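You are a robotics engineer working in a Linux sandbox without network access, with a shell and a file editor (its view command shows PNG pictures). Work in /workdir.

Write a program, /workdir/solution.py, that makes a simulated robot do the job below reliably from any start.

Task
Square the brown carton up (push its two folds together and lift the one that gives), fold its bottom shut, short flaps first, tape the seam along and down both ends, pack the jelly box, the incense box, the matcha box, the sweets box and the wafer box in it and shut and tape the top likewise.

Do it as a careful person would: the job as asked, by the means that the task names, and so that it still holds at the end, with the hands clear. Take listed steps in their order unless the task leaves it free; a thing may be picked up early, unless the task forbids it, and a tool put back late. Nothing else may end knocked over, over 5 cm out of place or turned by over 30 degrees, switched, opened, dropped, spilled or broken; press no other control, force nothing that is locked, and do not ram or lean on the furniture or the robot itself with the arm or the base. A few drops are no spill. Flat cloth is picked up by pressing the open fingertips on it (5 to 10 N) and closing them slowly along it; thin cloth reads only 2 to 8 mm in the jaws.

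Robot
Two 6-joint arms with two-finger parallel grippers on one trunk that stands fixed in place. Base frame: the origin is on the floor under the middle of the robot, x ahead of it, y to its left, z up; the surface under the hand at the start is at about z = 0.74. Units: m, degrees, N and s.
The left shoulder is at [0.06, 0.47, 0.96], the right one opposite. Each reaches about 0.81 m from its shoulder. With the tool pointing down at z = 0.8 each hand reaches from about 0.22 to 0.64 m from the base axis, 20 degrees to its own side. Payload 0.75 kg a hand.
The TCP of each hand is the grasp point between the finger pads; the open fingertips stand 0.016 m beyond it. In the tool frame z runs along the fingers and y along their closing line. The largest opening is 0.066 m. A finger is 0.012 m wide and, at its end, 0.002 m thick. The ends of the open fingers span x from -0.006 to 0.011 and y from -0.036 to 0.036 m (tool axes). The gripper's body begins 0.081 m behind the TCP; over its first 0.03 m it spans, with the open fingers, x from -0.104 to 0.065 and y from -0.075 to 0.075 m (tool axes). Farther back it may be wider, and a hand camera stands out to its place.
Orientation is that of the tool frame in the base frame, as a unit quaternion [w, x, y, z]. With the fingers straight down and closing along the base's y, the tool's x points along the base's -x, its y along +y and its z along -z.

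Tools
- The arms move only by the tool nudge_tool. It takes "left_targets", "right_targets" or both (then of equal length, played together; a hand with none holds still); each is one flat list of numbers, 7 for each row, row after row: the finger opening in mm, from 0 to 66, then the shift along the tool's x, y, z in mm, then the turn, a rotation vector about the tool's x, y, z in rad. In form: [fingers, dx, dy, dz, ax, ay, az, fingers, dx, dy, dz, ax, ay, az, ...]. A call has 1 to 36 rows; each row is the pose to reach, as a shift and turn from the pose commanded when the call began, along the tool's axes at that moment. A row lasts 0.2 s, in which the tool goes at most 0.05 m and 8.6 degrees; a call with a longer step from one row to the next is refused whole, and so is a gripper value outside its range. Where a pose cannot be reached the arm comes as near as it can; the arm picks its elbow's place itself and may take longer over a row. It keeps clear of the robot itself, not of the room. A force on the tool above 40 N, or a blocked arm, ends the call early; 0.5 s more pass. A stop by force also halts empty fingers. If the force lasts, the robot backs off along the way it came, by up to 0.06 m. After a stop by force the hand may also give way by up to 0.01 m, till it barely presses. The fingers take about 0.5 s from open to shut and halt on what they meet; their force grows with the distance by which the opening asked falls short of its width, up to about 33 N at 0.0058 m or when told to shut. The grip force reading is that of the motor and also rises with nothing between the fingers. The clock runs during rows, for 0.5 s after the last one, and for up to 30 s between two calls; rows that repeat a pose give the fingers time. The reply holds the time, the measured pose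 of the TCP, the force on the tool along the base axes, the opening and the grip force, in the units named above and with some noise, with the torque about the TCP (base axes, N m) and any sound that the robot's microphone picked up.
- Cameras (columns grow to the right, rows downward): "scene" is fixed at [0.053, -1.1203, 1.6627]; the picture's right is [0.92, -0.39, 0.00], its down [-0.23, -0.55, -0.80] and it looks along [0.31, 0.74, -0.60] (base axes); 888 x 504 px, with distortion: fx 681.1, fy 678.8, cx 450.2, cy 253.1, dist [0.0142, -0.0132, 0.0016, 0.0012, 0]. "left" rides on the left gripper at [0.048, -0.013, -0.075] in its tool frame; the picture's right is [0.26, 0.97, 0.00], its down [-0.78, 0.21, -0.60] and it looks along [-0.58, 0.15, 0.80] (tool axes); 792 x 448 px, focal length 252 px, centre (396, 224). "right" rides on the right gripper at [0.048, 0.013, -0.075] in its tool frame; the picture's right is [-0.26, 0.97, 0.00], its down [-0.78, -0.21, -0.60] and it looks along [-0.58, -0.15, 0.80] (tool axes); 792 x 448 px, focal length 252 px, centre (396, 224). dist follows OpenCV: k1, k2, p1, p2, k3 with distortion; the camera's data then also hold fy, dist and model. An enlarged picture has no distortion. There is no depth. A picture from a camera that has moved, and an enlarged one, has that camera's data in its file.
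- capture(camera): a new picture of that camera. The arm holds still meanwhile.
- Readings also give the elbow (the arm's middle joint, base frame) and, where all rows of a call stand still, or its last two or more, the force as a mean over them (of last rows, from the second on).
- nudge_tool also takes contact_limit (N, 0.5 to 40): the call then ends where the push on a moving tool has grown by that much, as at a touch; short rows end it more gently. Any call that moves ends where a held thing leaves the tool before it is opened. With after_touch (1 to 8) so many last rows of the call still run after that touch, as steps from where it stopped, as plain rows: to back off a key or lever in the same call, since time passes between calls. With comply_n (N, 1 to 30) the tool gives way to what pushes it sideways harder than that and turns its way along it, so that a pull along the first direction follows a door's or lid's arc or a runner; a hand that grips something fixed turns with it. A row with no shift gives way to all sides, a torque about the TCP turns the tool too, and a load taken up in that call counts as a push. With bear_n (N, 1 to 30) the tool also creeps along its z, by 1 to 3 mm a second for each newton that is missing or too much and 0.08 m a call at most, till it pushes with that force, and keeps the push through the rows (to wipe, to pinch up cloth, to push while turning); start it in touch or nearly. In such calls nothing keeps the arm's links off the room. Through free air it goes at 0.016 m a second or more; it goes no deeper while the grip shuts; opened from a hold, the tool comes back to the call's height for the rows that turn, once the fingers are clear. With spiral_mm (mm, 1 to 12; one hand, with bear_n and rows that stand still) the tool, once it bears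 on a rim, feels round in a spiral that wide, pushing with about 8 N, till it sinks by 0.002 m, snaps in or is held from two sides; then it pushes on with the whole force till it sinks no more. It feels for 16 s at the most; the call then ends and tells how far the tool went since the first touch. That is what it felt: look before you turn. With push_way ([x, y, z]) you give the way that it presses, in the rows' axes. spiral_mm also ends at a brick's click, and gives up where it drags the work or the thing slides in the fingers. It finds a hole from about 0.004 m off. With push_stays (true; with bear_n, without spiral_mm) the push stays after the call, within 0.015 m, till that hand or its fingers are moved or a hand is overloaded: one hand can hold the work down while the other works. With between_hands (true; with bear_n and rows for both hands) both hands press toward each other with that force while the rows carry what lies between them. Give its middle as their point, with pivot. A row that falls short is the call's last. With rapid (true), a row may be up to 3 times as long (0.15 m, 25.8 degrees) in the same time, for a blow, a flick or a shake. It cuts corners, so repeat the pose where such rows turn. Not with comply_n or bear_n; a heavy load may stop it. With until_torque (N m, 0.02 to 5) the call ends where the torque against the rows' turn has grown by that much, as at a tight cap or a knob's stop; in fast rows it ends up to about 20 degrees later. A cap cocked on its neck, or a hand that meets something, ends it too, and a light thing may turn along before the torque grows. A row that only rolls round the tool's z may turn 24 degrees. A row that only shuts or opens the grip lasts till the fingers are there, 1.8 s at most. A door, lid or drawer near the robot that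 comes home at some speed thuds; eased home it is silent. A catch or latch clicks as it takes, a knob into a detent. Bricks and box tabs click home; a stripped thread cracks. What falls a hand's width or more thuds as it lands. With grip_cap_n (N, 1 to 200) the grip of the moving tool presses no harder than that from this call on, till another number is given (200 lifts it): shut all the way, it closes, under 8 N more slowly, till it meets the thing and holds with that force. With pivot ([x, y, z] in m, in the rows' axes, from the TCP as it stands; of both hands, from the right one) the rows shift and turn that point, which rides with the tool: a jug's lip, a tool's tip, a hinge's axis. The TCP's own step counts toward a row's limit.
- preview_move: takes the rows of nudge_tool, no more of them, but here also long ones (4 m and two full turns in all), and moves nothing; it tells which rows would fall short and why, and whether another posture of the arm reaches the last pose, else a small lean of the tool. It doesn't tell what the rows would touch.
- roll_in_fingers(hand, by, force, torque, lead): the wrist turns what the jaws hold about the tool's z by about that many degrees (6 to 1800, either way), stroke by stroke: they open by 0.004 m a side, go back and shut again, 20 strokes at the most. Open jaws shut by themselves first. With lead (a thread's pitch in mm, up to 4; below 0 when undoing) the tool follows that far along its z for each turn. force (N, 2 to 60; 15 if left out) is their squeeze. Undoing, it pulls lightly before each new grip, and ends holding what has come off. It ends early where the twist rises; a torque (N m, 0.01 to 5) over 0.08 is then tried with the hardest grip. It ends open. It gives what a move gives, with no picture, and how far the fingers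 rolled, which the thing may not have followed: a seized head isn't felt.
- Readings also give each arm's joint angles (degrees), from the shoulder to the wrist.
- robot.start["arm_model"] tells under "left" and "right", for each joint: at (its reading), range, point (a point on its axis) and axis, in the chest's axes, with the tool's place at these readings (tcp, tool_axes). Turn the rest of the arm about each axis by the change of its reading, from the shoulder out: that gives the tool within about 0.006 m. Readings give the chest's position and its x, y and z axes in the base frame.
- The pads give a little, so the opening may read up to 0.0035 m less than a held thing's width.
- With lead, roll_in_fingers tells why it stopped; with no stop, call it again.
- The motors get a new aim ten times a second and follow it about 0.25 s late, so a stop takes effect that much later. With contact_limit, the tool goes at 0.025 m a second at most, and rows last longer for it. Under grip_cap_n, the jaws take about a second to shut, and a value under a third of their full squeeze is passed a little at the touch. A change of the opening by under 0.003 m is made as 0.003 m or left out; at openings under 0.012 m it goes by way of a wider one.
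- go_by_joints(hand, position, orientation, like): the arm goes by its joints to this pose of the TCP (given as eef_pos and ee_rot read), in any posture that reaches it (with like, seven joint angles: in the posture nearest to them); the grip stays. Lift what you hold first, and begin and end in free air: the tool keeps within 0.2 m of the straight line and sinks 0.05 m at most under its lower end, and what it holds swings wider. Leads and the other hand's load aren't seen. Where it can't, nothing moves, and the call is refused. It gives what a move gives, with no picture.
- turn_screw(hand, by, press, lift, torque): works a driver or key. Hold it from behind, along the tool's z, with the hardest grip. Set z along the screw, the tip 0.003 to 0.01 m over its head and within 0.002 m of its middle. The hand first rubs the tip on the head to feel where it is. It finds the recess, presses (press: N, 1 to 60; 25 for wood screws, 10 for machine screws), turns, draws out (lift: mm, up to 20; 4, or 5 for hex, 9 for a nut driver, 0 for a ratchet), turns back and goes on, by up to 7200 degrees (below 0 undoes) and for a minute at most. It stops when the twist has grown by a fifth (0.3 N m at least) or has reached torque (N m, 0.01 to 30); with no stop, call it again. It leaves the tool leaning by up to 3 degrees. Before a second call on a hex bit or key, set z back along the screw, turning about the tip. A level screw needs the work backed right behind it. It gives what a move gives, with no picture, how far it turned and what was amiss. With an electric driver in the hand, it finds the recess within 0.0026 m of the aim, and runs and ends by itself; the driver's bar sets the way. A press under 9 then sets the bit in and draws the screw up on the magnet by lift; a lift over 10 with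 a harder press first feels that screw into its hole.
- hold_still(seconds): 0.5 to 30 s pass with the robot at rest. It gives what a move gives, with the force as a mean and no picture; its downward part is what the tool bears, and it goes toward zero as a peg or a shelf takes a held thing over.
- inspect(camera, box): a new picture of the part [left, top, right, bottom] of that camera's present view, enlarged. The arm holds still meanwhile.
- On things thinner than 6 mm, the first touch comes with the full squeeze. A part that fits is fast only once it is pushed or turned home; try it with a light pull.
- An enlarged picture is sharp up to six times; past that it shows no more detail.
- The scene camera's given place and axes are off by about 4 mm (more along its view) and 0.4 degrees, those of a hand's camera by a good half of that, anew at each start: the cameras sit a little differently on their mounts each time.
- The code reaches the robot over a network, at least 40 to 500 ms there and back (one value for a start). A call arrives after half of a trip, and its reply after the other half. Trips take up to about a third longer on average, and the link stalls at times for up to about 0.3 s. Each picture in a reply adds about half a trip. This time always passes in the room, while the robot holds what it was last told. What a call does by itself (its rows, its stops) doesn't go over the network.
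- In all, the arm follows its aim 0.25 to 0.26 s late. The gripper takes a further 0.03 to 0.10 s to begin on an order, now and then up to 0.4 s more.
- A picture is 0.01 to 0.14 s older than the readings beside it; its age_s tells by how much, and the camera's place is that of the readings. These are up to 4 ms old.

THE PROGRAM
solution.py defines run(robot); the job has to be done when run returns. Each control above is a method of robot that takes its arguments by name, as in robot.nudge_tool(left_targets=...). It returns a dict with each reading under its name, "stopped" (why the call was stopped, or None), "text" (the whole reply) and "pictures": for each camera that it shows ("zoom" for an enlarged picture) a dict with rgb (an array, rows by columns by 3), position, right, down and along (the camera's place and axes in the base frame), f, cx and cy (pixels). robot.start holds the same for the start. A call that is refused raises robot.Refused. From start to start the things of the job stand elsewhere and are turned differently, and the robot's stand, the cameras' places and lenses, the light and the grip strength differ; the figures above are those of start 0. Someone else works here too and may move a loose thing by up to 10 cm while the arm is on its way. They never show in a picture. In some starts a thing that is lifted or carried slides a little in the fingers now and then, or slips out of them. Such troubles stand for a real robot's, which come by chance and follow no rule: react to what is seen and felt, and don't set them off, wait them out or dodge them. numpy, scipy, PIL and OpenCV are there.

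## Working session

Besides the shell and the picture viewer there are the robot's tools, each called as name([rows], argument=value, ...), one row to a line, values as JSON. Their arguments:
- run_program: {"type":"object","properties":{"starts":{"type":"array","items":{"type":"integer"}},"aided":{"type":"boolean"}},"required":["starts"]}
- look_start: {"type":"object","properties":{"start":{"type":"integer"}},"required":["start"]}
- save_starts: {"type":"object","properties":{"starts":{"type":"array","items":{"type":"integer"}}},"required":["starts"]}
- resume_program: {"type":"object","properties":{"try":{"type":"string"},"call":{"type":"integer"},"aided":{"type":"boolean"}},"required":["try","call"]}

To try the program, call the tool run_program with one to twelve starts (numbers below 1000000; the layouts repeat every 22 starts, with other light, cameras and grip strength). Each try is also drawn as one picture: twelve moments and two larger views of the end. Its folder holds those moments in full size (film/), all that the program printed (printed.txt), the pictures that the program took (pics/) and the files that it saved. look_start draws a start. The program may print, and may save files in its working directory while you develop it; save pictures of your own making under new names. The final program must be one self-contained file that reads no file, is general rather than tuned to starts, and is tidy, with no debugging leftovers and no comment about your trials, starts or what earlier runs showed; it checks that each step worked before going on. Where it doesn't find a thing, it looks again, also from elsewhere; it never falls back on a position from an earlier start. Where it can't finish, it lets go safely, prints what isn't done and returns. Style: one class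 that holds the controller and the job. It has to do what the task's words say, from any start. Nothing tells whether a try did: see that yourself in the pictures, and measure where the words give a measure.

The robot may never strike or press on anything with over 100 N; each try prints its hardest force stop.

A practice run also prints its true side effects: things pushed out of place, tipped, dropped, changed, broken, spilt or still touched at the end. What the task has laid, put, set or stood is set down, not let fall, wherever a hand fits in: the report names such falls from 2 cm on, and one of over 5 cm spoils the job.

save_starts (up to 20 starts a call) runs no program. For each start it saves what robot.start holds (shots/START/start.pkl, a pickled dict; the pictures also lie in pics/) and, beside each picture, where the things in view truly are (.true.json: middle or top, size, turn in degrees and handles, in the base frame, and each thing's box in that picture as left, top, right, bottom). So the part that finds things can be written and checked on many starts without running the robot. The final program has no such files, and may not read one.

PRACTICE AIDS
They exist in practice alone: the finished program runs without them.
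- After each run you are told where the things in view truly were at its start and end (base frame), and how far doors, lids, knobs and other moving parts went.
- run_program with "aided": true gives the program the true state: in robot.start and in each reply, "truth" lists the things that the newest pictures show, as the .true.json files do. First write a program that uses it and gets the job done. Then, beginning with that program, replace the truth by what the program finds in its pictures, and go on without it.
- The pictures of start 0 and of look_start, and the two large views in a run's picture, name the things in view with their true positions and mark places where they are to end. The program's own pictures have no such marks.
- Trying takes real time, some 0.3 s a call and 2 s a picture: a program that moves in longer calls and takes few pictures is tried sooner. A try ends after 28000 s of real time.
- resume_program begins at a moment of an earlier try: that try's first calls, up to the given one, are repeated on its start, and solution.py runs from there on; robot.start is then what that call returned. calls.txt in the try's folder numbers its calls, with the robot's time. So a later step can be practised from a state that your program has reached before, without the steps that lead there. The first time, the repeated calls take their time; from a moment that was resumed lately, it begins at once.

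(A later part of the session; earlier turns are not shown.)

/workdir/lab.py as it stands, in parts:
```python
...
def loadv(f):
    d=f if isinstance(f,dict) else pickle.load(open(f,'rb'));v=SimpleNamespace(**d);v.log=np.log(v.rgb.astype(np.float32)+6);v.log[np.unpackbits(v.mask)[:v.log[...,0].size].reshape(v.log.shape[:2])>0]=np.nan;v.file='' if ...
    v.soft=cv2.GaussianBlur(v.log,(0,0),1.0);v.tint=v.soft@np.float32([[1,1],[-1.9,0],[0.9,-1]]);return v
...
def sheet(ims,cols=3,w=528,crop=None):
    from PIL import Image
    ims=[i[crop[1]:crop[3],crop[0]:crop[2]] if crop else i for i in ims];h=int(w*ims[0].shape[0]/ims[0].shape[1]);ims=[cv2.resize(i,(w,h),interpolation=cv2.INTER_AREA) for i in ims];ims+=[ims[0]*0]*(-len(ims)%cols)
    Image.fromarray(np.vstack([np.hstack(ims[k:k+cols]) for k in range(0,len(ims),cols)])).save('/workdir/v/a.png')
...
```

run_program(starts=[22,23,25,26,27,28,30,31,35,20], aided=true)

```text
start 22: the program ran to its end; ended at 1971 s after 625 calls; force stops 0; side effects: none; picture: runs/111_start22/film.png
truly, at the start (base frame, m): brown carton middle [0.373, -0.259, 0.742], turned -17.0 degrees; jelly box middle [0.39, 0.201, 0.756], turned -97.0 degrees; brown carton inside top [0.36, -0.301, 0.818], turned -17.0 degrees; incense box middle [0.49, 0.07, 0.754], turned -10.0 degrees; matcha box middle [0.4, -0.028, 0.759], turned 94.0 degrees; sweets box middle [0.314, 0.076, 0.756], turned -152.0 degrees; wafer box middle [0.543, 0.2, 0.758], turned -148.0 degrees; brown carton back bottom flap middle [0.491, -0.386, 0.751], turned to 0.0 degrees (shut 90.0, open 0.0); brown carton front bottom flap middle [0.347, -0.344, 0.742], turned to 0.0 degrees (shut 90.0, open 0.0); brown carton back wall middle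 [0.516, -0.301, 0.751], turned to 178.0 degrees (shut 90.0, open 0.0); brown carton left bottom flap middle [0.315, -0.33, 0.748], turned to 0.0 degrees (shut 90.0, open 0.0); brown carton right bottom flap middle [0.526, -0.393, 0.744], turned to -0.0 degrees (shut 90.0, open 0.0); brown carton left wall middle [0.339, -0.249, 0.748], turned to 2.0 degrees (shut 90.0, open 0.0); red tape gun middle [0.445, -0.561, 0.769], turned 0.0 degrees; brown carton back top flap middle [0.542, -0.216, 0.751], turned to 0.0 degrees (shut 90.0, open 0.0); brown carton front top flap middle [0.398, -0.173, 0.742], turned to 0.0 degrees (shut 90.0, open 0.0)
truly, at the end (base frame, m): brown carton middle [0.344, -0.197, 0.792], turned 143.0 degrees; red tape gun middle [0.448, -0.564, 0.769], turned 0.0 degrees; brown carton front top flap middle [0.367, -0.166, 0.843], turned to 90.2 degrees (shut 90.0, open 0.0); brown carton left top flap middle [0.446, -0.18, 0.839], turned to 90.0 degrees (shut 90.0, open 0.0); brown carton left wall middle [0.477, -0.201, 0.792], turned to 87.7 degrees (shut 90.0, open 0.0); brown carton back top flap middle [0.409, -0.101, 0.843], turned to 90.3 degrees (shut 90.0, open 0.0); brown carton right top flap middle [0.33, -0.088, 0.839], turned to 90.0 degrees (shut 90.0, open 0.0); brown carton front bottom flap middle [0.367, -0.166, 0.742], turned to 90.0 degrees (shut 90.0, open 0.0)
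truly, parts that move: brown carton back bottom flap turns from 90 (shut) to 0 (open) degrees: 0 at the start, -0.6 to 90.5 on the way, 90 at the end; brown carton front bottom flap turns from 90 (shut) to 0 (open) degrees: 0 at the start, -1 to 90.3 on the way, 90 at the end; brown carton back wall turns from 90 (shut) to 0 (open) degrees: 178 at the start, 45 to 178 on the way, 92.3 at the end; brown carton left bottom flap turns from 90 (shut) to 0 (open) degrees: 0 at the start, 0 to 132 on the way, 89.7 at the end; brown carton right bottom flap turns from 90 (shut) to 0 (open) degrees: -0 at the start, -0 to 130.9 on the way, 89.7 at the end; brown carton left wall turns from 90 (shut) to 0 (open) degrees: 2 at the start, 2 to 135 on the way, 87.7 at the end; brown carton back top flap turns from 90 (shut) to 0 (open) degrees: 0 at the start, -57.8 to 90.3 on the way, 90.3 at the end; brown carton front top flap turns from 90 (shut) to 0 (open) degrees: 0 at the start, -58.7 to 90.5 on the way, 90.2 at the end
The carton is packed and taped. | troubles 0 cpu 256

start 23: the program ran to its end; ended at 1875 s after 630 calls; force stops 0; side effects: none; picture: runs/111_start23/film.png
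truly, at the start (base frame, m): brown carton middle [0.533, -0.286, 0.742], turned -90.0 degrees; jelly box middle [0.301, 0.047, 0.756], turned -133.0 degrees; brown carton inside top [0.488, -0.286, 0.818], turned -90.0 degrees; incense box middle [0.416, -0.061, 0.754], turned -78.0 degrees; matcha box middle [0.611, -0.101, 0.759], turned 85.0 degrees; sweets box middle [0.289, -0.074, 0.756], turned -9.0 degrees; wafer box middle [0.509, 0.037, 0.758], turned 106.0 degrees; brown carton front bottom flap middle [0.444, -0.286, 0.742], turned to 0.0 degrees (shut 90.0, open 0.0); brown carton back bottom flap middle [0.443, -0.436, 0.751], turned to 0.0 degrees (shut 90.0, open 0.0); brown carton left bottom flap middle [0.448, -0.251, 0.748], turned to 0.0 degrees (shut 90.0, open 0.0); brown carton right bottom flap middle [0.447, -0.471, 0.744], turned to -0.0 degrees (shut 90.0, open 0.0); brown carton left wall middle [0.533, -0.251, 0.748], turned to 2.0 degrees (shut 90.0, open 0.0); brown carton back wall middle [0.532, -0.436, 0.751], turned to 178.0 degrees (shut 90.0, open 0.0); brown carton right wall middle [0.532, -0.472, 0.744], turned to 2.0 degrees (shut 90.0, open 0.0); brown carton left top flap middle [0.618, -0.252, 0.748], turned to 0.0 degrees (shut 90.0, open 0.0); brown carton front top flap middle [0.622, -0.287, 0.742], turned to 0.0 degrees (shut 90.0, open 0.0)
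truly, at the end (base frame, m): brown carton middle [0.338, -0.197, 0.792], turned 141.0 degrees; brown carton front top flap middle [0.362, -0.168, 0.843], turned to 90.1 degrees (shut 90.0, open 0.0); brown carton left top flap middle [0.44, -0.183, 0.839], turned to 89.8 degrees (shut 90.0, open 0.0); brown carton left wall middle [0.471, -0.206, 0.792], turned to 87.6 degrees (shut 90.0, open 0.0); red tape gun middle [0.499, -0.665, 0.769], turned -4.0 degrees; brown carton back top flap middle [0.405, -0.104, 0.843], turned to 90.1 degrees (shut 90.0, open 0.0); brown carton right top flap middle [0.327, -0.088, 0.839], turned to 89.8 degrees (shut 90.0, open 0.0); brown carton front bottom flap middle [0.362, -0.168, 0.742], turned to 90.0 degrees (shut 90.0, open 0.0)
truly, parts that move: brown carton front bottom flap turns from 90 (shut) to 0 (open) degrees: 0 at the start, 0 to 90.3 on the way, 90 at the end; brown carton back bottom flap turns from 90 (shut) to 0 (open) degrees: 0 at the start, -0.7 to 90.6 on the way, 90 at the end; brown carton left bottom flap turns from 90 (shut) to 0 (open) degrees: 0 at the start, 0 to 131.7 on the way, 89.7 at the end; brown carton right bottom flap turns from 90 (shut) to 0 (open) degrees: -0 at the start, -0 to 131.8 on the way, 89.7 at the end; brown carton left wall turns from 90 (shut) to 0 (open) degrees: 2 at the start, 2 to 135 on the way, 87.6 at the end; brown carton back wall turns from 90 (shut) to 0 (open) degrees: 178 at the start, 45 to 178 on the way, 92.4 at the end; brown carton right wall turns from 90 (shut) to 0 (open) degrees: 2 at the start, 2 to 135 on the way, 87.6 at the end; brown carton left top flap turns from 90 (shut) to 0 (open) degrees: 0 at the start, 0 to 129.9 on the way, 89.8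 at the end
The carton is packed and taped. | troubles 1 cpu 252

start 25: the program ran to its end; ended at 2072 s after 645 calls; force stops 0; side effects: none; picture: runs/111_start25/film.png
truly, at the start (base frame, m): brown carton middle [0.408, -0.318, 0.742], turned -57.0 degrees; jelly box middle [0.265, -0.049, 0.756], turned 106.0 degrees; brown carton inside top [0.37, -0.342, 0.818], turned -57.0 degrees; incense box middle [0.406, -0.107, 0.754], turned 37.0 degrees; matcha box middle [0.377, 0.001, 0.759], turned -155.0 degrees; sweets box middle [0.626, -0.254, 0.756], turned 159.0 degrees; wafer box middle [0.543, -0.026, 0.758], turned -55.0 degrees; brown carton back bottom flap middle [0.414, -0.492, 0.751], turned to 0.0 degrees (shut 90.0, open 0.0); brown carton back wall middle [0.488, -0.444, 0.751], turned to 178.0 degrees (shut 90.0, open 0.0); brown carton front bottom flap middle [0.333, -0.365, 0.742], turned to 0.0 degrees (shut 90.0, open 0.0); brown carton left bottom flap middle [0.317, -0.334, 0.748], turned to 0.0 degrees (shut 90.0, open 0.0); brown carton left wall middle [0.389, -0.288, 0.748], turned to 2.0 degrees (shut 90.0, open 0.0); brown carton back top flap middle [0.563, -0.396, 0.751], turned to 0.0 degrees (shut 90.0, open 0.0); brown carton front top flap middle [0.483, -0.27, 0.742], turned to 0.0 degrees (shut 90.0, open 0.0); brown carton left top flap middle [0.46, -0.242, 0.748], turned to 0.0 degrees (shut 90.0, open 0.0); red tape gun middle [0.419, -0.713, 0.769], turned 6.0 degrees
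truly, at the end (base frame, m): brown carton middle [0.337, -0.189, 0.792], turned 142.0 degrees; brown carton front top flap middle [0.36, -0.159, 0.843], turned to 90.1 degrees (shut 90.0, open 0.0); brown carton left top flap middle [0.443, -0.174, 0.839], turned to 90.0 degrees (shut 90.0, open 0.0); red tape gun middle [0.419, -0.719, 0.769], turned 5.0 degrees; brown carton left wall middle [0.473, -0.197, 0.793], turned to 90.8 degrees (shut 90.0, open 0.0); brown carton back top flap middle [0.409, -0.099, 0.843], turned to 90.3 degrees (shut 90.0, open 0.0); brown carton right top flap middle [0.325, -0.085, 0.839], turned to 90.0 degrees (shut 90.0, open 0.0)
truly, parts that move: brown carton back bottom flap turns from 90 (shut) to 0 (open) degrees: 0 at the start, -0.8 to 90.6 on the way, 89.8 at the end; brown carton back wall turns from 90 (shut) to 0 (open) degrees: 178 at the start, 45 to 178 on the way, 89.2 at the end; brown carton front bottom flap turns from 90 (shut) to 0 (open) degrees: 0 at the start, 0 to 90.3 on the way, 89.8 at the end; brown carton left bottom flap turns from 90 (shut) to 0 (open) degrees: 0 at the start, 0 to 131.8 on the way, 89.7 at the end; brown carton left wall turns from 90 (shut) to 0 (open) degrees: 2 at the start, 2 to 135 on the way, 90.8 at the end; brown carton back top flap turns from 90 (shut) to 0 (open) degrees: 0 at the start, -59.4 to 90.3 on the way, 90.3 at the end; brown carton front top flap turns from 90 (shut) to 0 (open) degrees: 0 at the start, -58.2 to 90.8 on the way, 90.1 at the end; brown carton left top flap turns from 90 (shut) to 0 (open) degrees: 0 at the start, 0 to 131.8 on the way, 90 at the end
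The carton is packed and taped. | troubles 0 cpu 252

start 26: the program ran to its end; ended at 1814 s after 614 calls; force stops 1, the hardest at 40 N; side effects: none; picture: runs/111_start26/film.png
truly, at the start (base frame, m): jelly box middle [0.384, -0.029, 0.756], turned -133.0 degrees; brown carton inside top [0.352, -0.315, 0.818], turned -76.0 degrees; incense box middle [0.355, 0.124, 0.754], turned 8.0 degrees; matcha box middle [0.636, -0.069, 0.759], turned -66.0 degrees; sweets box middle [0.496, -0.034, 0.756], turned -56.0 degrees; wafer box middle [0.605, 0.13, 0.758], turned 1.0 degrees; brown carton left wall middle [0.387, -0.27, 0.748], turned to 2.0 degrees (shut 90.0, open 0.0); brown carton left top flap middle [0.469, -0.249, 0.748], turned to 0.0 degrees (shut 90.0, open 0.0); brown carton front top flap middle [0.481, -0.282, 0.742], turned to 0.0 degrees (shut 90.0, open 0.0); brown carton left bottom flap middle [0.304, -0.291, 0.748], turned to 0.0 degrees (shut 90.0, open 0.0); brown carton front bottom flap middle [0.309, -0.326, 0.742], turned to 0.0 degrees (shut 90.0, open 0.0); brown carton back wall middle [0.432, -0.449, 0.751], turned to 178.0 degrees (shut 90.0, open 0.0); brown carton back top flap middle [0.519, -0.427, 0.751], turned to 0.0 degrees (shut 90.0, open 0.0); brown carton back bottom flap middle [0.346, -0.471, 0.751], turned to 0.0 degrees (shut 90.0, open 0.0); brown carton right wall middle [0.441, -0.483, 0.744], turned to 2.0 degrees (shut 90.0, open 0.0); brown carton right bottom flap middle [0.359, -0.504, 0.744], turned to -0.0 degrees (shut 90.0, open 0.0)
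truly, at the end (base frame, m): brown carton middle [0.34, -0.194, 0.792], turned 142.0 degrees; brown carton front top flap middle [0.364, -0.165, 0.843], turned to 90.3 degrees (shut 90.0, open 0.0); brown carton left top flap middle [0.442, -0.179, 0.839], turned to 90.0 degrees (shut 90.0, open 0.0); red tape gun middle [0.513, -0.604, 0.769], turned 10.0 degrees; brown carton left wall middle [0.473, -0.202, 0.792], turned to 87.6 degrees (shut 90.0, open 0.0); brown carton back top flap middle [0.407, -0.1, 0.843], turned to 90.3 degrees (shut 90.0, open 0.0); brown carton right top flap middle [0.329, -0.085, 0.839], turned to 90.0 degrees (shut 90.0, open 0.0)
truly, parts that move: brown carton left wall turns from 90 (shut) to 0 (open) degrees: 2 at the start, 2 to 135 on the way, 87.6 at the end; brown carton left top flap turns from 90 (shut) to 0 (open) degrees: 0 at the start, 0 to 130.1 on the way, 90 at the end; brown carton front top flap turns from 90 (shut) to 0 (open) degrees: 0 at the start, -59.6 to 90.4 on the way, 90.3 at the end; brown carton left bottom flap turns from 90 (shut) to 0 (open) degrees: 0 at the start, 0 to 132.1 on the way, 89.7 at the end; brown carton front bottom flap turns from 90 (shut) to 0 (open) degrees: 0 at the start, 0 to 90.3 on the way, 90 at the end; brown carton back wall turns from 90 (shut) to 0 (open) degrees: 178 at the start, 45 to 178 on the way, 92.4 at the end; brown carton back top flap turns from 90 (shut) to 0 (open) degrees: 0 at the start, -58.1 to 90.3 on the way, 90.3 at the end; brown carton back bottom flap turns from 90 (shut) to 0 (open) degrees: 0 at the start, -0.6 to 90.5 on the way, 90 at the end
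The carton is packed and taped. | troubles 1 cpu 258

start 27: the program ran to its end; ended at 2390 s after 743 calls; force stops 0; side effects: none; picture: runs/111_start27/film.png
truly, at the start (base frame, m): brown carton middle [0.5, -0.148, 0.742], turned -90.0 degrees; jelly box middle [0.42, 0.223, 0.756], turned -93.0 degrees; brown carton inside top [0.455, -0.148, 0.818], turned -90.0 degrees; incense box middle [0.666, 0.163, 0.754], turned -92.0 degrees; matcha box middle [0.336, 0.085, 0.759], turned 6.0 degrees; sweets box middle [0.551, 0.238, 0.756], turned -140.0 degrees; wafer box middle [0.525, 0.044, 0.758], turned -94.0 degrees; brown carton left bottom flap middle [0.415, -0.113, 0.748], turned to 0.0 degrees (shut 90.0, open 0.0); brown carton front bottom flap middle [0.411, -0.148, 0.742], turned to 0.0 degrees (shut 90.0, open 0.0); brown carton left wall middle [0.5, -0.113, 0.748], turned to 2.0 degrees (shut 90.0, open 0.0); brown carton back bottom flap middle [0.41, -0.298, 0.751], turned to 0.0 degrees (shut 90.0, open 0.0); brown carton back wall middle [0.499, -0.298, 0.751], turned to 178.0 degrees (shut 90.0, open 0.0); brown carton left top flap middle [0.585, -0.113, 0.748], turned to 0.0 degrees (shut 90.0, open 0.0); brown carton front top flap middle [0.588, -0.149, 0.742], turned to 0.0 degrees (shut 90.0, open 0.0); brown carton back top flap middle [0.588, -0.298, 0.751], turned to 0.0 degrees (shut 90.0, open 0.0)
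truly, at the end (base frame, m): brown carton middle [0.343, -0.188, 0.792], turned 142.0 degrees; red tape gun middle [0.49, -0.532, 0.769], turned 5.0 degrees; brown carton front top flap middle [0.366, -0.158, 0.843], turned to 90.1 degrees (shut 90.0, open 0.0); brown carton left top flap middle [0.445, -0.172, 0.839], turned to 90.0 degrees (shut 90.0, open 0.0); brown carton left wall middle [0.476, -0.195, 0.792], turned to 87.7 degrees (shut 90.0, open 0.0); brown carton back top flap middle [0.409, -0.093, 0.843], turned to 90.3 degrees (shut 90.0, open 0.0); brown carton right top flap middle [0.331, -0.079, 0.839], turned to 90.0 degrees (shut 90.0, open 0.0)
truly, parts that move: brown carton left bottom flap turns from 90 (shut) to 0 (open) degrees: 0 at the start, 0 to 131.7 on the way, 89.7 at the end; brown carton front bottom flap turns from 90 (shut) to 0 (open) degrees: 0 at the start, 0 to 90.3 on the way, 90 at the end; brown carton left wall turns from 90 (shut) to 0 (open) degrees: 2 at the start, 2 to 135 on the way, 87.7 at the end; brown carton back bottom flap turns from 90 (shut) to 0 (open) degrees: 0 at the start, -0.6 to 90.5 on the way, 90 at the end; brown carton back wall turns from 90 (shut) to 0 (open) degrees: 178 at the start, 45 to 178 on the way, 92.3 at the end; brown carton left top flap turns from 90 (shut) to 0 (open) degrees: 0 at the start, 0 to 131.4 on the way, 90 at the end; brown carton front top flap turns from 90 (shut) to 0 (open) degrees: 0 at the start, -59.4 to 90.5 on the way, 90.1 at the end; brown carton back top flap turns from 90 (shut) to 0 (open) degrees: 0 at the start, -58.2 to 90.3 on the way, 90.3 at the end
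The carton is packed and taped. | troubles 3 cpu 297

start 28: the program ran to its end; ended at 1847 s after 602 calls; force stops 0; side effects: none; picture: runs/111_start28/film.png
truly, at the start (base frame, m): brown carton middle [0.478, -0.158, 0.742], turned -92.0 degrees; jelly box middle [0.335, 0.075, 0.756], turned -107.0 degrees; brown carton inside top [0.434, -0.156, 0.818], turned -92.0 degrees; incense box middle [0.573, 0.137, 0.754], turned -24.0 degrees; matcha box middle [0.514, 0.03, 0.759], turned -97.0 degrees; sweets box middle [0.46, 0.162, 0.756], turned 145.0 degrees; wafer box middle [0.622, 0.252, 0.758], turned -85.0 degrees; brown carton left bottom flap middle [0.395, -0.12, 0.748], turned to 0.0 degrees (shut 90.0, open 0.0); brown carton front bottom flap middle [0.389, -0.155, 0.742], turned to 0.0 degrees (shut 90.0, open 0.0); brown carton left wall middle [0.479, -0.123, 0.748], turned to 2.0 degrees (shut 90.0, open 0.0); brown carton back bottom flap middle [0.384, -0.304, 0.751], turned to 0.0 degrees (shut 90.0, open 0.0); brown carton right bottom flap middle [0.387, -0.34, 0.744], turned to -0.0 degrees (shut 90.0, open 0.0); brown carton back wall middle [0.473, -0.307, 0.751], turned to 178.0 degrees (shut 90.0, open 0.0); brown carton left top flap middle [0.564, -0.125, 0.748], turned to 0.0 degrees (shut 90.0, open 0.0); brown carton front top flap middle [0.567, -0.161, 0.742], turned to 0.0 degrees (shut 90.0, open 0.0); brown carton right wall middle [0.472, -0.343, 0.744], turned to 2.0 degrees (shut 90.0, open 0.0)
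truly, at the end (base frame, m): brown carton middle [0.341, -0.195, 0.792], turned 141.0 degrees; red tape gun middle [0.49, -0.509, 0.769], turned 12.0 degrees; brown carton front top flap middle [0.365, -0.165, 0.843], turned to 89.9 degrees (shut 90.0, open 0.0); brown carton left top flap middle [0.444, -0.18, 0.839], turned to 90.0 degrees (shut 90.0, open 0.0); brown carton left wall middle [0.474, -0.203, 0.792], turned to 87.7 degrees (shut 90.0, open 0.0); brown carton back top flap middle [0.409, -0.101, 0.843], turned to 90.3 degrees (shut 90.0, open 0.0); brown carton right top flap middle [0.33, -0.086, 0.839], turned to 90.0 degrees (shut 90.0, open 0.0)
truly, parts that move: brown carton left bottom flap turns from 90 (shut) to 0 (open) degrees: 0 at the start, 0 to 131.8 on the way, 89.7 at the end; brown carton front bottom flap turns from 90 (shut) to 0 (open) degrees: 0 at the start, 0 to 90.3 on the way, 90 at the end; brown carton left wall turns from 90 (shut) to 0 (open) degrees: 2 at the start, 2 to 135 on the way, 87.7 at the end; brown carton back bottom flap turns from 90 (shut) to 0 (open) degrees: 0 at the start, -0.4 to 90.5 on the way, 90 at the end; brown carton right bottom flap turns from 90 (shut) to 0 (open) degrees: -0 at the start, -0 to 131.5 on the way, 89.7 at the end; brown carton back wall turns from 90 (shut) to 0 (open) degrees: 178 at the start, 45 to 178 on the way, 92.3 at the end; brown carton left top flap turns from 90 (shut) to 0 (open) degrees: 0 at the start, 0 to 128.5 on the way, 90 at the end; brown carton front top flap turns from 90 (shut) to 0 (open) degrees: 0 at the start, -58.1 to 90.6 on the way, 89.9 at the end
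The carton is packed and taped. | troubles 0 cpu 242

start 30: the program ran to its end; ended at 1862 s after 649 calls; force stops 0; side effects: none; picture: runs/111_start30/film.png
truly, at the start (base frame, m): brown carton middle [0.426, -0.128, 0.742], turned -98.0 degrees; jelly box middle [0.347, 0.07, 0.756], turned -83.0 degrees; brown carton inside top [0.382, -0.122, 0.818], turned -98.0 degrees; incense box middle [0.429, 0.1, 0.754], turned -92.0 degrees; matcha box middle [0.618, 0.038, 0.759], turned 87.0 degrees; sweets box middle [0.495, 0.241, 0.756], turned -131.0 degrees; wafer box middle [0.618, 0.15, 0.758], turned 24.0 degrees; brown carton left wall middle [0.431, -0.094, 0.748], turned to 2.0 degrees (shut 90.0, open 0.0); brown carton left bottom flap middle [0.347, -0.081, 0.748], turned to 0.0 degrees (shut 90.0, open 0.0); brown carton front bottom flap middle [0.338, -0.116, 0.742], turned to 0.0 degrees (shut 90.0, open 0.0); brown carton back wall middle [0.404, -0.277, 0.751], turned to 178.0 degrees (shut 90.0, open 0.0); brown carton left top flap middle [0.515, -0.106, 0.748], turned to 0.0 degrees (shut 90.0, open 0.0); brown carton front top flap middle [0.514, -0.141, 0.742], turned to 0.0 degrees (shut 90.0, open 0.0); brown carton back bottom flap middle [0.316, -0.264, 0.751], turned to 0.0 degrees (shut 90.0, open 0.0); brown carton back top flap middle [0.492, -0.289, 0.751], turned to 0.0 degrees (shut 90.0, open 0.0); brown carton right wall middle [0.399, -0.312, 0.744], turned to 2.0 degrees (shut 90.0, open 0.0)
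truly, at the end (base frame, m): brown carton middle [0.339, -0.191, 0.792], turned 142.0 degrees; red tape gun middle [0.486, -0.533, 0.769], turned 6.0 degrees; brown carton front top flap middle [0.363, -0.161, 0.843], turned to 90.2 degrees (shut 90.0, open 0.0); brown carton left top flap middle [0.441, -0.176, 0.839], turned to 90.0 degrees (shut 90.0, open 0.0); brown carton left wall middle [0.472, -0.198, 0.792], turned to 87.6 degrees (shut 90.0, open 0.0); brown carton back top flap middle [0.406, -0.097, 0.843], turned to 90.3 degrees (shut 90.0, open 0.0); brown carton right top flap middle [0.327, -0.082, 0.839], turned to 90.0 degrees (shut 90.0, open 0.0)
truly, parts that move: brown carton left wall turns from 90 (shut) to 0 (open) degrees: 2 at the start, 2 to 135 on the way, 87.6 at the end; brown carton left bottom flap turns from 90 (shut) to 0 (open) degrees: 0 at the start, -1.3 to 131.9 on the way, 89.7 at the end; brown carton front bottom flap turns from 90 (shut) to 0 (open) degrees: 0 at the start, 0 to 90.3 on the way, 90 at the end; brown carton back wall turns from 90 (shut) to 0 (open) degrees: 178 at the start, 45 to 178 on the way, 92.4 at the end; brown carton left top flap turns from 90 (shut) to 0 (open) degrees: 0 at the start, 0 to 128.6 on the way, 90 at the end; brown carton front top flap turns from 90 (shut) to 0 (open) degrees: 0 at the start, -57.6 to 90.5 on the way, 90.2 at the end; brown carton back bottom flap turns from 90 (shut) to 0 (open) degrees: 0 at the start, -0.9 to 90.9 on the way, 90 at the end; brown carton back top flap turns from 90 (shut) to 0 (open) degrees: 0 at the start, -58 to 90.3 on the way, 90.3 at the end
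The carton is packed and taped. | troubles 0 cpu 266

start 31: the program ran to its end; ended at 2560 s after 833 calls; force stops 0; side effects: none; picture: runs/111_start31/film.png
truly, at the start (base frame, m): brown carton middle [0.46, -0.246, 0.742], turned -61.0 degrees; jelly box middle [0.475, 0.129, 0.756], turned -37.0 degrees; brown carton inside top [0.421, -0.268, 0.818], turned -61.0 degrees; incense box middle [0.437, -0.024, 0.754], turned 25.0 degrees; matcha box middle [0.622, -0.152, 0.759], turned 122.0 degrees; sweets box middle [0.339, 0.096, 0.756], turned 9.0 degrees; wafer box middle [0.628, 0.107, 0.758], turned -67.0 degrees; brown carton back bottom flap middle [0.455, -0.42, 0.751], turned to 0.0 degrees (shut 90.0, open 0.0); brown carton front bottom flap middle [0.383, -0.289, 0.742], turned to 0.0 degrees (shut 90.0, open 0.0); brown carton back wall middle [0.533, -0.378, 0.751], turned to 178.0 degrees (shut 90.0, open 0.0); brown carton left bottom flap middle [0.369, -0.257, 0.748], turned to 0.0 degrees (shut 90.0, open 0.0); brown carton left wall middle [0.443, -0.216, 0.748], turned to 2.0 degrees (shut 90.0, open 0.0); brown carton back top flap middle [0.611, -0.335, 0.751], turned to 0.0 degrees (shut 90.0, open 0.0); brown carton front top flap middle [0.538, -0.203, 0.742], turned to 0.0 degrees (shut 90.0, open 0.0); brown carton left top flap middle [0.518, -0.175, 0.748], turned to 0.0 degrees (shut 90.0, open 0.0); red tape gun middle [0.481, -0.605, 0.769], turned 4.0 degrees
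truly, at the end (base frame, m): brown carton middle [0.335, -0.195, 0.792], turned 142.0 degrees; red tape gun middle [0.482, -0.607, 0.769], turned 3.0 degrees; brown carton front top flap middle [0.359, -0.165, 0.843], turned to 89.4 degrees (shut 90.0, open 0.0); brown carton left top flap middle [0.438, -0.179, 0.839], turned to 90.0 degrees (shut 90.0, open 0.0); brown carton left wall middle [0.469, -0.201, 0.792], turned to 87.7 degrees (shut 90.0, open 0.0); brown carton back top flap middle [0.402, -0.1, 0.843], turned to 90.3 degrees (shut 90.0, open 0.0); brown carton right top flap middle [0.323, -0.086, 0.839], turned to 90.0 degrees (shut 90.0, open 0.0)
truly, parts that move: brown carton back bottom flap turns from 90 (shut) to 0 (open) degrees: 0 at the start, -0.9 to 90.6 on the way, 90 at the end; brown carton front bottom flap turns from 90 (shut) to 0 (open) degrees: 0 at the start, 0 to 90.3 on the way, 90 at the end; brown carton back wall turns from 90 (shut) to 0 (open) degrees: 178 at the start, 45 to 178 on the way, 92.3 at the end; brown carton left bottom flap turns from 90 (shut) to 0 (open) degrees: 0 at the start, 0 to 132.2 on the way, 89.7 at the end; brown carton left wall turns from 90 (shut) to 0 (open) degrees: 2 at the start, 2 to 135 on the way, 87.7 at the end; brown carton back top flap turns from 90 (shut) to 0 (open) degrees: 0 at the start, -59.5 to 90.3 on the way, 90.3 at the end; brown carton front top flap turns from 90 (shut) to 0 (open) degrees: 0 at the start, -60.2 to 90.5 on the way, 89.4 at the end; brown carton left top flap turns from 90 (shut) to 0 (open) degrees: 0 at the start, 0 to 128.9 on the way, 90 at the end
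The carton is packed and taped. | troubles 2 cpu 797

start 35: the program ran to its end; ended at 2019 s after 703 calls; force stops 0; side effects: none; picture: runs/111_start35/film.png
truly, at the start (base frame, m): brown carton middle [0.449, -0.159, 0.742], turned -80.0 degrees; jelly box middle [0.337, 0.113, 0.756], turned 77.0 degrees; brown carton inside top [0.405, -0.167, 0.818], turned -80.0 degrees; incense box middle [0.508, 0.117, 0.754], turned 34.0 degrees; matcha box middle [0.62, -0.046, 0.759], turned -27.0 degrees; sweets box middle [0.473, 0.242, 0.756], turned 141.0 degrees; wafer box middle [0.676, 0.133, 0.758], turned -119.0 degrees; brown carton left bottom flap middle [0.359, -0.139, 0.748], turned to 0.0 degrees (shut 90.0, open 0.0); brown carton front bottom flap middle [0.361, -0.174, 0.742], turned to 0.0 degrees (shut 90.0, open 0.0); brown carton left wall middle [0.443, -0.125, 0.748], turned to 2.0 degrees (shut 90.0, open 0.0); brown carton back bottom flap middle [0.386, -0.322, 0.751], turned to 0.0 degrees (shut 90.0, open 0.0); brown carton left top flap middle [0.527, -0.111, 0.748], turned to 0.0 degrees (shut 90.0, open 0.0); brown carton back wall middle [0.474, -0.307, 0.751], turned to 178.0 degrees (shut 90.0, open 0.0); brown carton front top flap middle [0.536, -0.145, 0.742], turned to 0.0 degrees (shut 90.0, open 0.0); brown carton right bottom flap middle [0.396, -0.356, 0.744], turned to -0.0 degrees (shut 90.0, open 0.0); brown carton right wall middle [0.479, -0.342, 0.744], turned to 2.0 degrees (shut 90.0, open 0.0)
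truly, at the end (base frame, m): brown carton middle [0.328, -0.194, 0.792], turned 140.0 degrees; brown carton front top flap middle [0.352, -0.165, 0.844], turned to 89.2 degrees (shut 90.0, open 0.0); brown carton left top flap middle [0.43, -0.182, 0.839], turned to 90.0 degrees (shut 90.0, open 0.0); brown carton left wall middle [0.46, -0.206, 0.792], turned to 87.7 degrees (shut 90.0, open 0.0); brown carton back top flap middle [0.398, -0.102, 0.843], turned to 90.3 degrees (shut 90.0, open 0.0); brown carton front bottom flap middle [0.352, -0.165, 0.742], turned to 90.0 degrees (shut 90.0, open 0.0); brown carton right top flap middle [0.32, -0.085, 0.839], turned to 90.0 degrees (shut 90.0, open 0.0)
truly, parts that move: brown carton left bottom flap turns from 90 (shut) to 0 (open) degrees: 0 at the start, 0 to 131.9 on the way, 89.7 at the end; brown carton front bottom flap turns from 90 (shut) to 0 (open) degrees: 0 at the start, 0 to 90.3 on the way, 90 at the end; brown carton left wall turns from 90 (shut) to 0 (open) degrees: 2 at the start, 2 to 135 on the way, 87.7 at the end; brown carton back bottom flap turns from 90 (shut) to 0 (open) degrees: 0 at the start, -0.3 to 90.6 on the way, 90 at the end; brown carton left top flap turns from 90 (shut) to 0 (open) degrees: 0 at the start, 0 to 127.2 on the way, 90 at the end; brown carton back wall turns from 90 (shut) to 0 (open) degrees: 178 at the start, 45 to 178 on the way, 92.3 at the end; brown carton front top flap turns from 90 (shut) to 0 (open) degrees: 0 at the start, -58.9 to 90.5 on the way, 89.2 at the end; brown carton right bottom flap turns from 90 (shut) to 0 (open) degrees: -0 at the start, -0 to 131.5 on the way, 89.7 at the end
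The carton is packed and taped. | troubles 0 cpu 266

start 20: the program ran to its end; ended at 2268 s after 670 calls; force stops 0; side effects: none; picture: runs/111_start20/film.png
truly, at the start (base frame, m): brown carton middle [0.456, -0.223, 0.742], turned -79.0 degrees; jelly box middle [0.516, 0.104, 0.756], turned -107.0 degrees; brown carton inside top [0.412, -0.231, 0.818], turned -79.0 degrees; incense box middle [0.291, -0.075, 0.754], turned -147.0 degrees; matcha box middle [0.566, 0.245, 0.759], turned -94.0 degrees; sweets box middle [0.428, 0.02, 0.756], turned 81.0 degrees; wafer box middle [0.366, 0.119, 0.758], turned 175.0 degrees; brown carton back bottom flap middle [0.397, -0.387, 0.751], turned to 0.0 degrees (shut 90.0, open 0.0); brown carton back wall middle [0.484, -0.37, 0.751], turned to 178.0 degrees (shut 90.0, open 0.0); brown carton front bottom flap middle [0.369, -0.239, 0.742], turned to 0.0 degrees (shut 90.0, open 0.0); brown carton right bottom flap middle [0.407, -0.42, 0.744], turned to -0.0 degrees (shut 90.0, open 0.0); brown carton left bottom flap middle [0.366, -0.204, 0.748], turned to 0.0 degrees (shut 90.0, open 0.0); brown carton left wall middle [0.45, -0.188, 0.748], turned to 2.0 degrees (shut 90.0, open 0.0); brown carton right wall middle [0.491, -0.405, 0.744], turned to 2.0 degrees (shut 90.0, open 0.0); brown carton back top flap middle [0.571, -0.354, 0.751], turned to 0.0 degrees (shut 90.0, open 0.0); brown carton left top flap middle [0.533, -0.173, 0.748], turned to 0.0 degrees (shut 90.0, open 0.0)
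truly, at the end (base frame, m): brown carton middle [0.34, -0.194, 0.792], turned 143.0 degrees; red tape gun middle [0.469, -0.612, 0.769], turned -8.0 degrees; brown carton front top flap middle [0.363, -0.163, 0.844], turned to 89.3 degrees (shut 90.0, open 0.0); brown carton left top flap middle [0.446, -0.176, 0.839], turned to 90.0 degrees (shut 90.0, open 0.0); brown carton left wall middle [0.476, -0.199, 0.792], turned to 90.2 degrees (shut 90.0, open 0.0); brown carton back top flap middle [0.41, -0.102, 0.843], turned to 90.3 degrees (shut 90.0, open 0.0); brown carton right top flap middle [0.328, -0.088, 0.839], turned to 90.0 degrees (shut 90.0, open 0.0)
truly, parts that move: brown carton back bottom flap turns from 90 (shut) to 0 (open) degrees: 0 at the start, 0 to 90.6 on the way, 90 at the end; brown carton back wall turns from 90 (shut) to 0 (open) degrees: 178 at the start, 45 to 178 on the way, 89.8 at the end; brown carton front bottom flap turns from 90 (shut) to 0 (open) degrees: 0 at the start, -0.6 to 90.3 on the way, 90 at the end; brown carton right bottom flap turns from 90 (shut) to 0 (open) degrees: -0 at the start, -0 to 131.3 on the way, 89.7 at the end; brown carton left bottom flap turns from 90 (shut) to 0 (open) degrees: 0 at the start, 0 to 131.9 on the way, 89.7 at the end; brown carton left wall turns from 90 (shut) to 0 (open) degrees: 2 at the start, 2 to 135 on the way, 90.2 at the end; brown carton right wall turns from 90 (shut) to 0 (open) degrees: 2 at the start, 2 to 135 on the way, 90.2 at the end; brown carton back top flap turns from 90 (shut) to 0 (open) degrees: 0 at the start, -59.3 to 90.3 on the way, 90.3 at the end
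The carton is packed and taped. | troubles 1 cpu 305
```

```bash
cd /workdir
for r in runs/111_*; do echo "== $r: $(grep roll_tape $r/log.txt | awk '{printf "%s ", $NF}') | $(grep has_tail $r/log.txt | awk '{printf "%s ", $NF}')"; grep -E "Trouble|thud|stopped|may not|low score|reseat|fetch_box" $r/log.txt | cut -c1-150; grep 'see_packed' $r/log.txt | tail -1 | cut -c1-260; done
```

```text
== runs/111_start20: r rrr rrrrrrsr rr r rrrr rrrrrrrr r rsr rrr rrrrrrrr rsr  | True True True True 
   !94 stopped in row 15 (left hand): the held thing left the tool; the commanded pose is now the measured one
#94 shift_box RAISED a move was cut short: stopped in row 15 (left hand): the held thing left the tool; the commanded pose is now the measured one
Trouble: a move was cut short: stopped in row 15 (left hand): the held thing left the tool; the commanded pose is now the measured one
   low score 84
#574 see_packed jelly 26,-9,-29 yaw -0 tilt 6; incense -25,-8,-31 yaw -1 tilt 7; matcha 86,-4,-25 yaw 2 tilt 1; sweets 0,-7,1 yaw -0 tilt 5 e-2,1,0 tilt5; wafer -83,-12,-26 yaw 1 tilt 1 | mid 354,-5,793 yaw 90.7 +v tilt 
== runs/111_start22: r rrrr rrrrrrrr rr rsr rrr rrrrrrrr rrsr  | True True True True 
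   low score 89
   low score 70
#527 see_packed jelly 26,-9,-30 yaw -1 tilt 6; incense -23,-4,-32 yaw -1 tilt 6; matcha 87,-3,-26 yaw 3 tilt 0; sweets 1,-9,-0 yaw -1 tilt 6 e-2,2,1 tilt6; wafer -82,-13,-27 yaw 3 tilt 0 | mid 353,-6,792 yaw 90.6 +v tilt 
== runs/111_start23: r rrrr rrrrrrr r rsr rrrr rrrrrrrr rrsr  | True True True True 
Trouble: the sweets box is not in the fingers
   low score 67
#537 see_packed jelly 25,-13,-30 yaw -1 tilt 5; incense -24,-10,-32 yaw -0 tilt 7; matcha 87,-7,-26 yaw 4 tilt 0; sweets 0,-12,-0 yaw 1 tilt 5 e2,4,1 tilt5; wafer -82,-14,-27 yaw 4 tilt 0 | mid 349,-9,792 yaw 89.4 +v tilt 
== runs/111_start25: r rrr rrrrrrrr rr rsr rrr rrrrrrrrr rrsr  | True True True True 
   low score 63
   low score 87
#547 see_packed jelly 24,-13,-29 yaw 0 tilt 6; incense -26,-8,-31 yaw 0 tilt 7; matcha 85,-11,-24 yaw 1 tilt 1; sweets -1,-12,1 yaw 0 tilt 5 e2,0,-0 tilt5; wafer -85,-19,-25 yaw 1 tilt 1 | mid 348,-4,794 yaw 90.8 +v tilt 
== runs/111_start26: r rrr rrrrrrrr r rsr rrrr rrrrrrr rrsr  | True True True True 
   low score 66
   !454 stopped in row 4 (left hand): the force on the tool passed its limit at 40 N (the readings are from after the stop); the commanded pose is now
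Trouble: a move was cut short: stopped in row 4 (left hand): the force on the tool passed its limit at 40 N (the readings are from after the stop); th
   low score 84
#516 see_packed jelly 23,-11,-30 yaw -1 tilt 6; incense -26,-8,-32 yaw 0 tilt 7; matcha 85,-9,-26 yaw 2 tilt 0; sweets -1,-8,-0 yaw 1 tilt 5 e-0,1,1 tilt5; wafer -85,-11,-27 yaw 2 tilt 0 | mid 351,-1,792 yaw 88.7 +v tilt 
== runs/111_start27: r rrr rrrrrrrr r rsr rrr rrrrrrs rsr rsr rrrrrr rrrrrrr rrsr  | True True True True 
   !78 stopped in row 4 (left hand): the held thing left the tool; the commanded pose is now the measured one
#78 shift_box RAISED a move was cut short: stopped in row 4 (left hand): the held thing left the tool; the commanded pose is now the measured one
Trouble: a move was cut short: stopped in row 4 (left hand): the held thing left the tool; the commanded pose is now the measured one
   !100 stopped in row 13 (left hand): the held thing left the tool; the commanded pose is now the measured one
#100 shift_box RAISED a move was cut short: stopped in row 13 (left hand): the held thing left the tool; the commanded pose is now the measured one
Trouble: a move was cut short: stopped in row 13 (left hand): the held thing left the tool; the commanded pose is now the measured one
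   low score 88
   !689 stopped in row 8 (right hand): the held thing left the tool; the commanded pose is now the measured one
Trouble: a move was cut short: stopped in row 8 (right hand): the held thing left the tool; the commanded pose is now the measured one
   low score 81
   low score 75
#585 see_packed jelly 25,-11,-30 yaw -1 tilt 6; incense -26,-5,-32 yaw -0 tilt 7; matcha 91,-5,-20 yaw 4 tilt 90; sweets 1,-7,-0 yaw -0 tilt 6 e1,3,1 tilt6; wafer -85,-11,-27 yaw 4 tilt 0 | mid 354,-5,792 yaw 89.2 +v tilt 
== runs/111_start28: r rrrr rrrrrrrr rr rsr rrr rrrrrrrr rrsr  | True True True True 
   low score 81
   low score 87
#504 see_packed jelly 20,-9,-30 yaw -1 tilt 6; incense -30,-6,-32 yaw -1 tilt 7; matcha 80,-8,-26 yaw 3 tilt 0; sweets -3,-7,-0 yaw 0 tilt 5 e-1,-1,0 tilt5; wafer -88,-9,-27 yaw 3 tilt 0 | mid 351,1,792 yaw 90.5 +v tilt 0
== runs/111_start30: r rrr rrrrrrrr rr rsr rrrr rrrrrrr rrsr  | True True True True 
   low score 84
   low score 80
#555 see_packed jelly 18,-14,-30 yaw 0 tilt 5; incense -31,-8,-32 yaw -1 tilt 7; matcha 81,-11,-26 yaw 4 tilt 0; sweets -8,-12,-0 yaw 1 tilt 5 e3,-4,-0 tilt5; wafer -88,-15,-27 yaw 4 tilt 0 | mid 348,-2,792 yaw 90.5 +v tilt 
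== runs/111_start31: r rrr rrrrrrrr rr rsr rrr rrrrrrs rrsr rsr rrr rrrrrrrr rrsr  | True True True True 
Trouble: the flat carton does not slide
   low score 61
   low score 86
   low score 71
   low score -57
   low score -43
   low score -39
   low score 82
   low score -49
   low score -31
   low score -44
   low score 15
   low score -21
   low score -69
   low score -27
Trouble: the standing carton was not found
   low score 74
   low score -67
   low score -38
   low score -52
   low score 54
#685 see_packed jelly 26,-13,-30 yaw -1 tilt 6; incense -24,-12,-32 yaw -1 tilt 6; matcha 87,-13,-26 yaw 3 tilt 0; sweets 0,-11,-0 yaw 1 tilt 5 e5,2,0 tilt5; wafer -83,-20,-27 yaw 3 tilt 0 | mid 346,-7,792 yaw 89.9 +v tilt 
== runs/111_start35: r rrrr rrrrrrr rr rsr rrr rrrrrrrr rrsr  | True True True True 
   low score 73
#610 see_packed jelly 20,-16,-30 yaw -0 tilt 5; incense -29,-12,-32 yaw -0 tilt 7; matcha 83,-10,-26 yaw 4 tilt 0; sweets -5,-13,-0 yaw 1 tilt 5 e6,-3,0 tilt5; wafer -86,-23,-27 yaw 4 tilt 0 | mid 344,-1,792 yaw 90.9 +v tilt 
```

```bash
cd /workdir && cat > tails.py <<'E'
"sheet of the tail pictures of a run: bottom left/right, top left/right"
from lab import *
import re,os
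def tails(*runs):
    ims=[]
    for r in runs:
        log=open(f'{r}/log.txt').read();a,b=log.split('[packed call')
        row=[]
        for part in (a,b):
            C=re.findall(r'#(\d+) has_tail (\w+)',part)[-2:]
            for c,h in C:
                v=loadv(f'{r}/v{int(c):04d}_{h}.pkl');im=v.rgb[0:230,250:560].copy();im=np.clip(im*(110/max(np.median(im),30)),0,255).astype(np.uint8)
                cv2.putText(im,f'{r.split("start")[1]} {c}',(3,16),0,.55,(0,255,0),2);row.append(im)
        ims+=row+[ims[0]*0 if ims else row[0]*0]*(4-len(row))
    sheet(ims,8,232)
E
cat > /tmp/a.py <<'E'
from tails import *
tails(*sorted(glob.glob('runs/111_*')))
E
python - < /tmp/a.py
```

```text
(no output)
```

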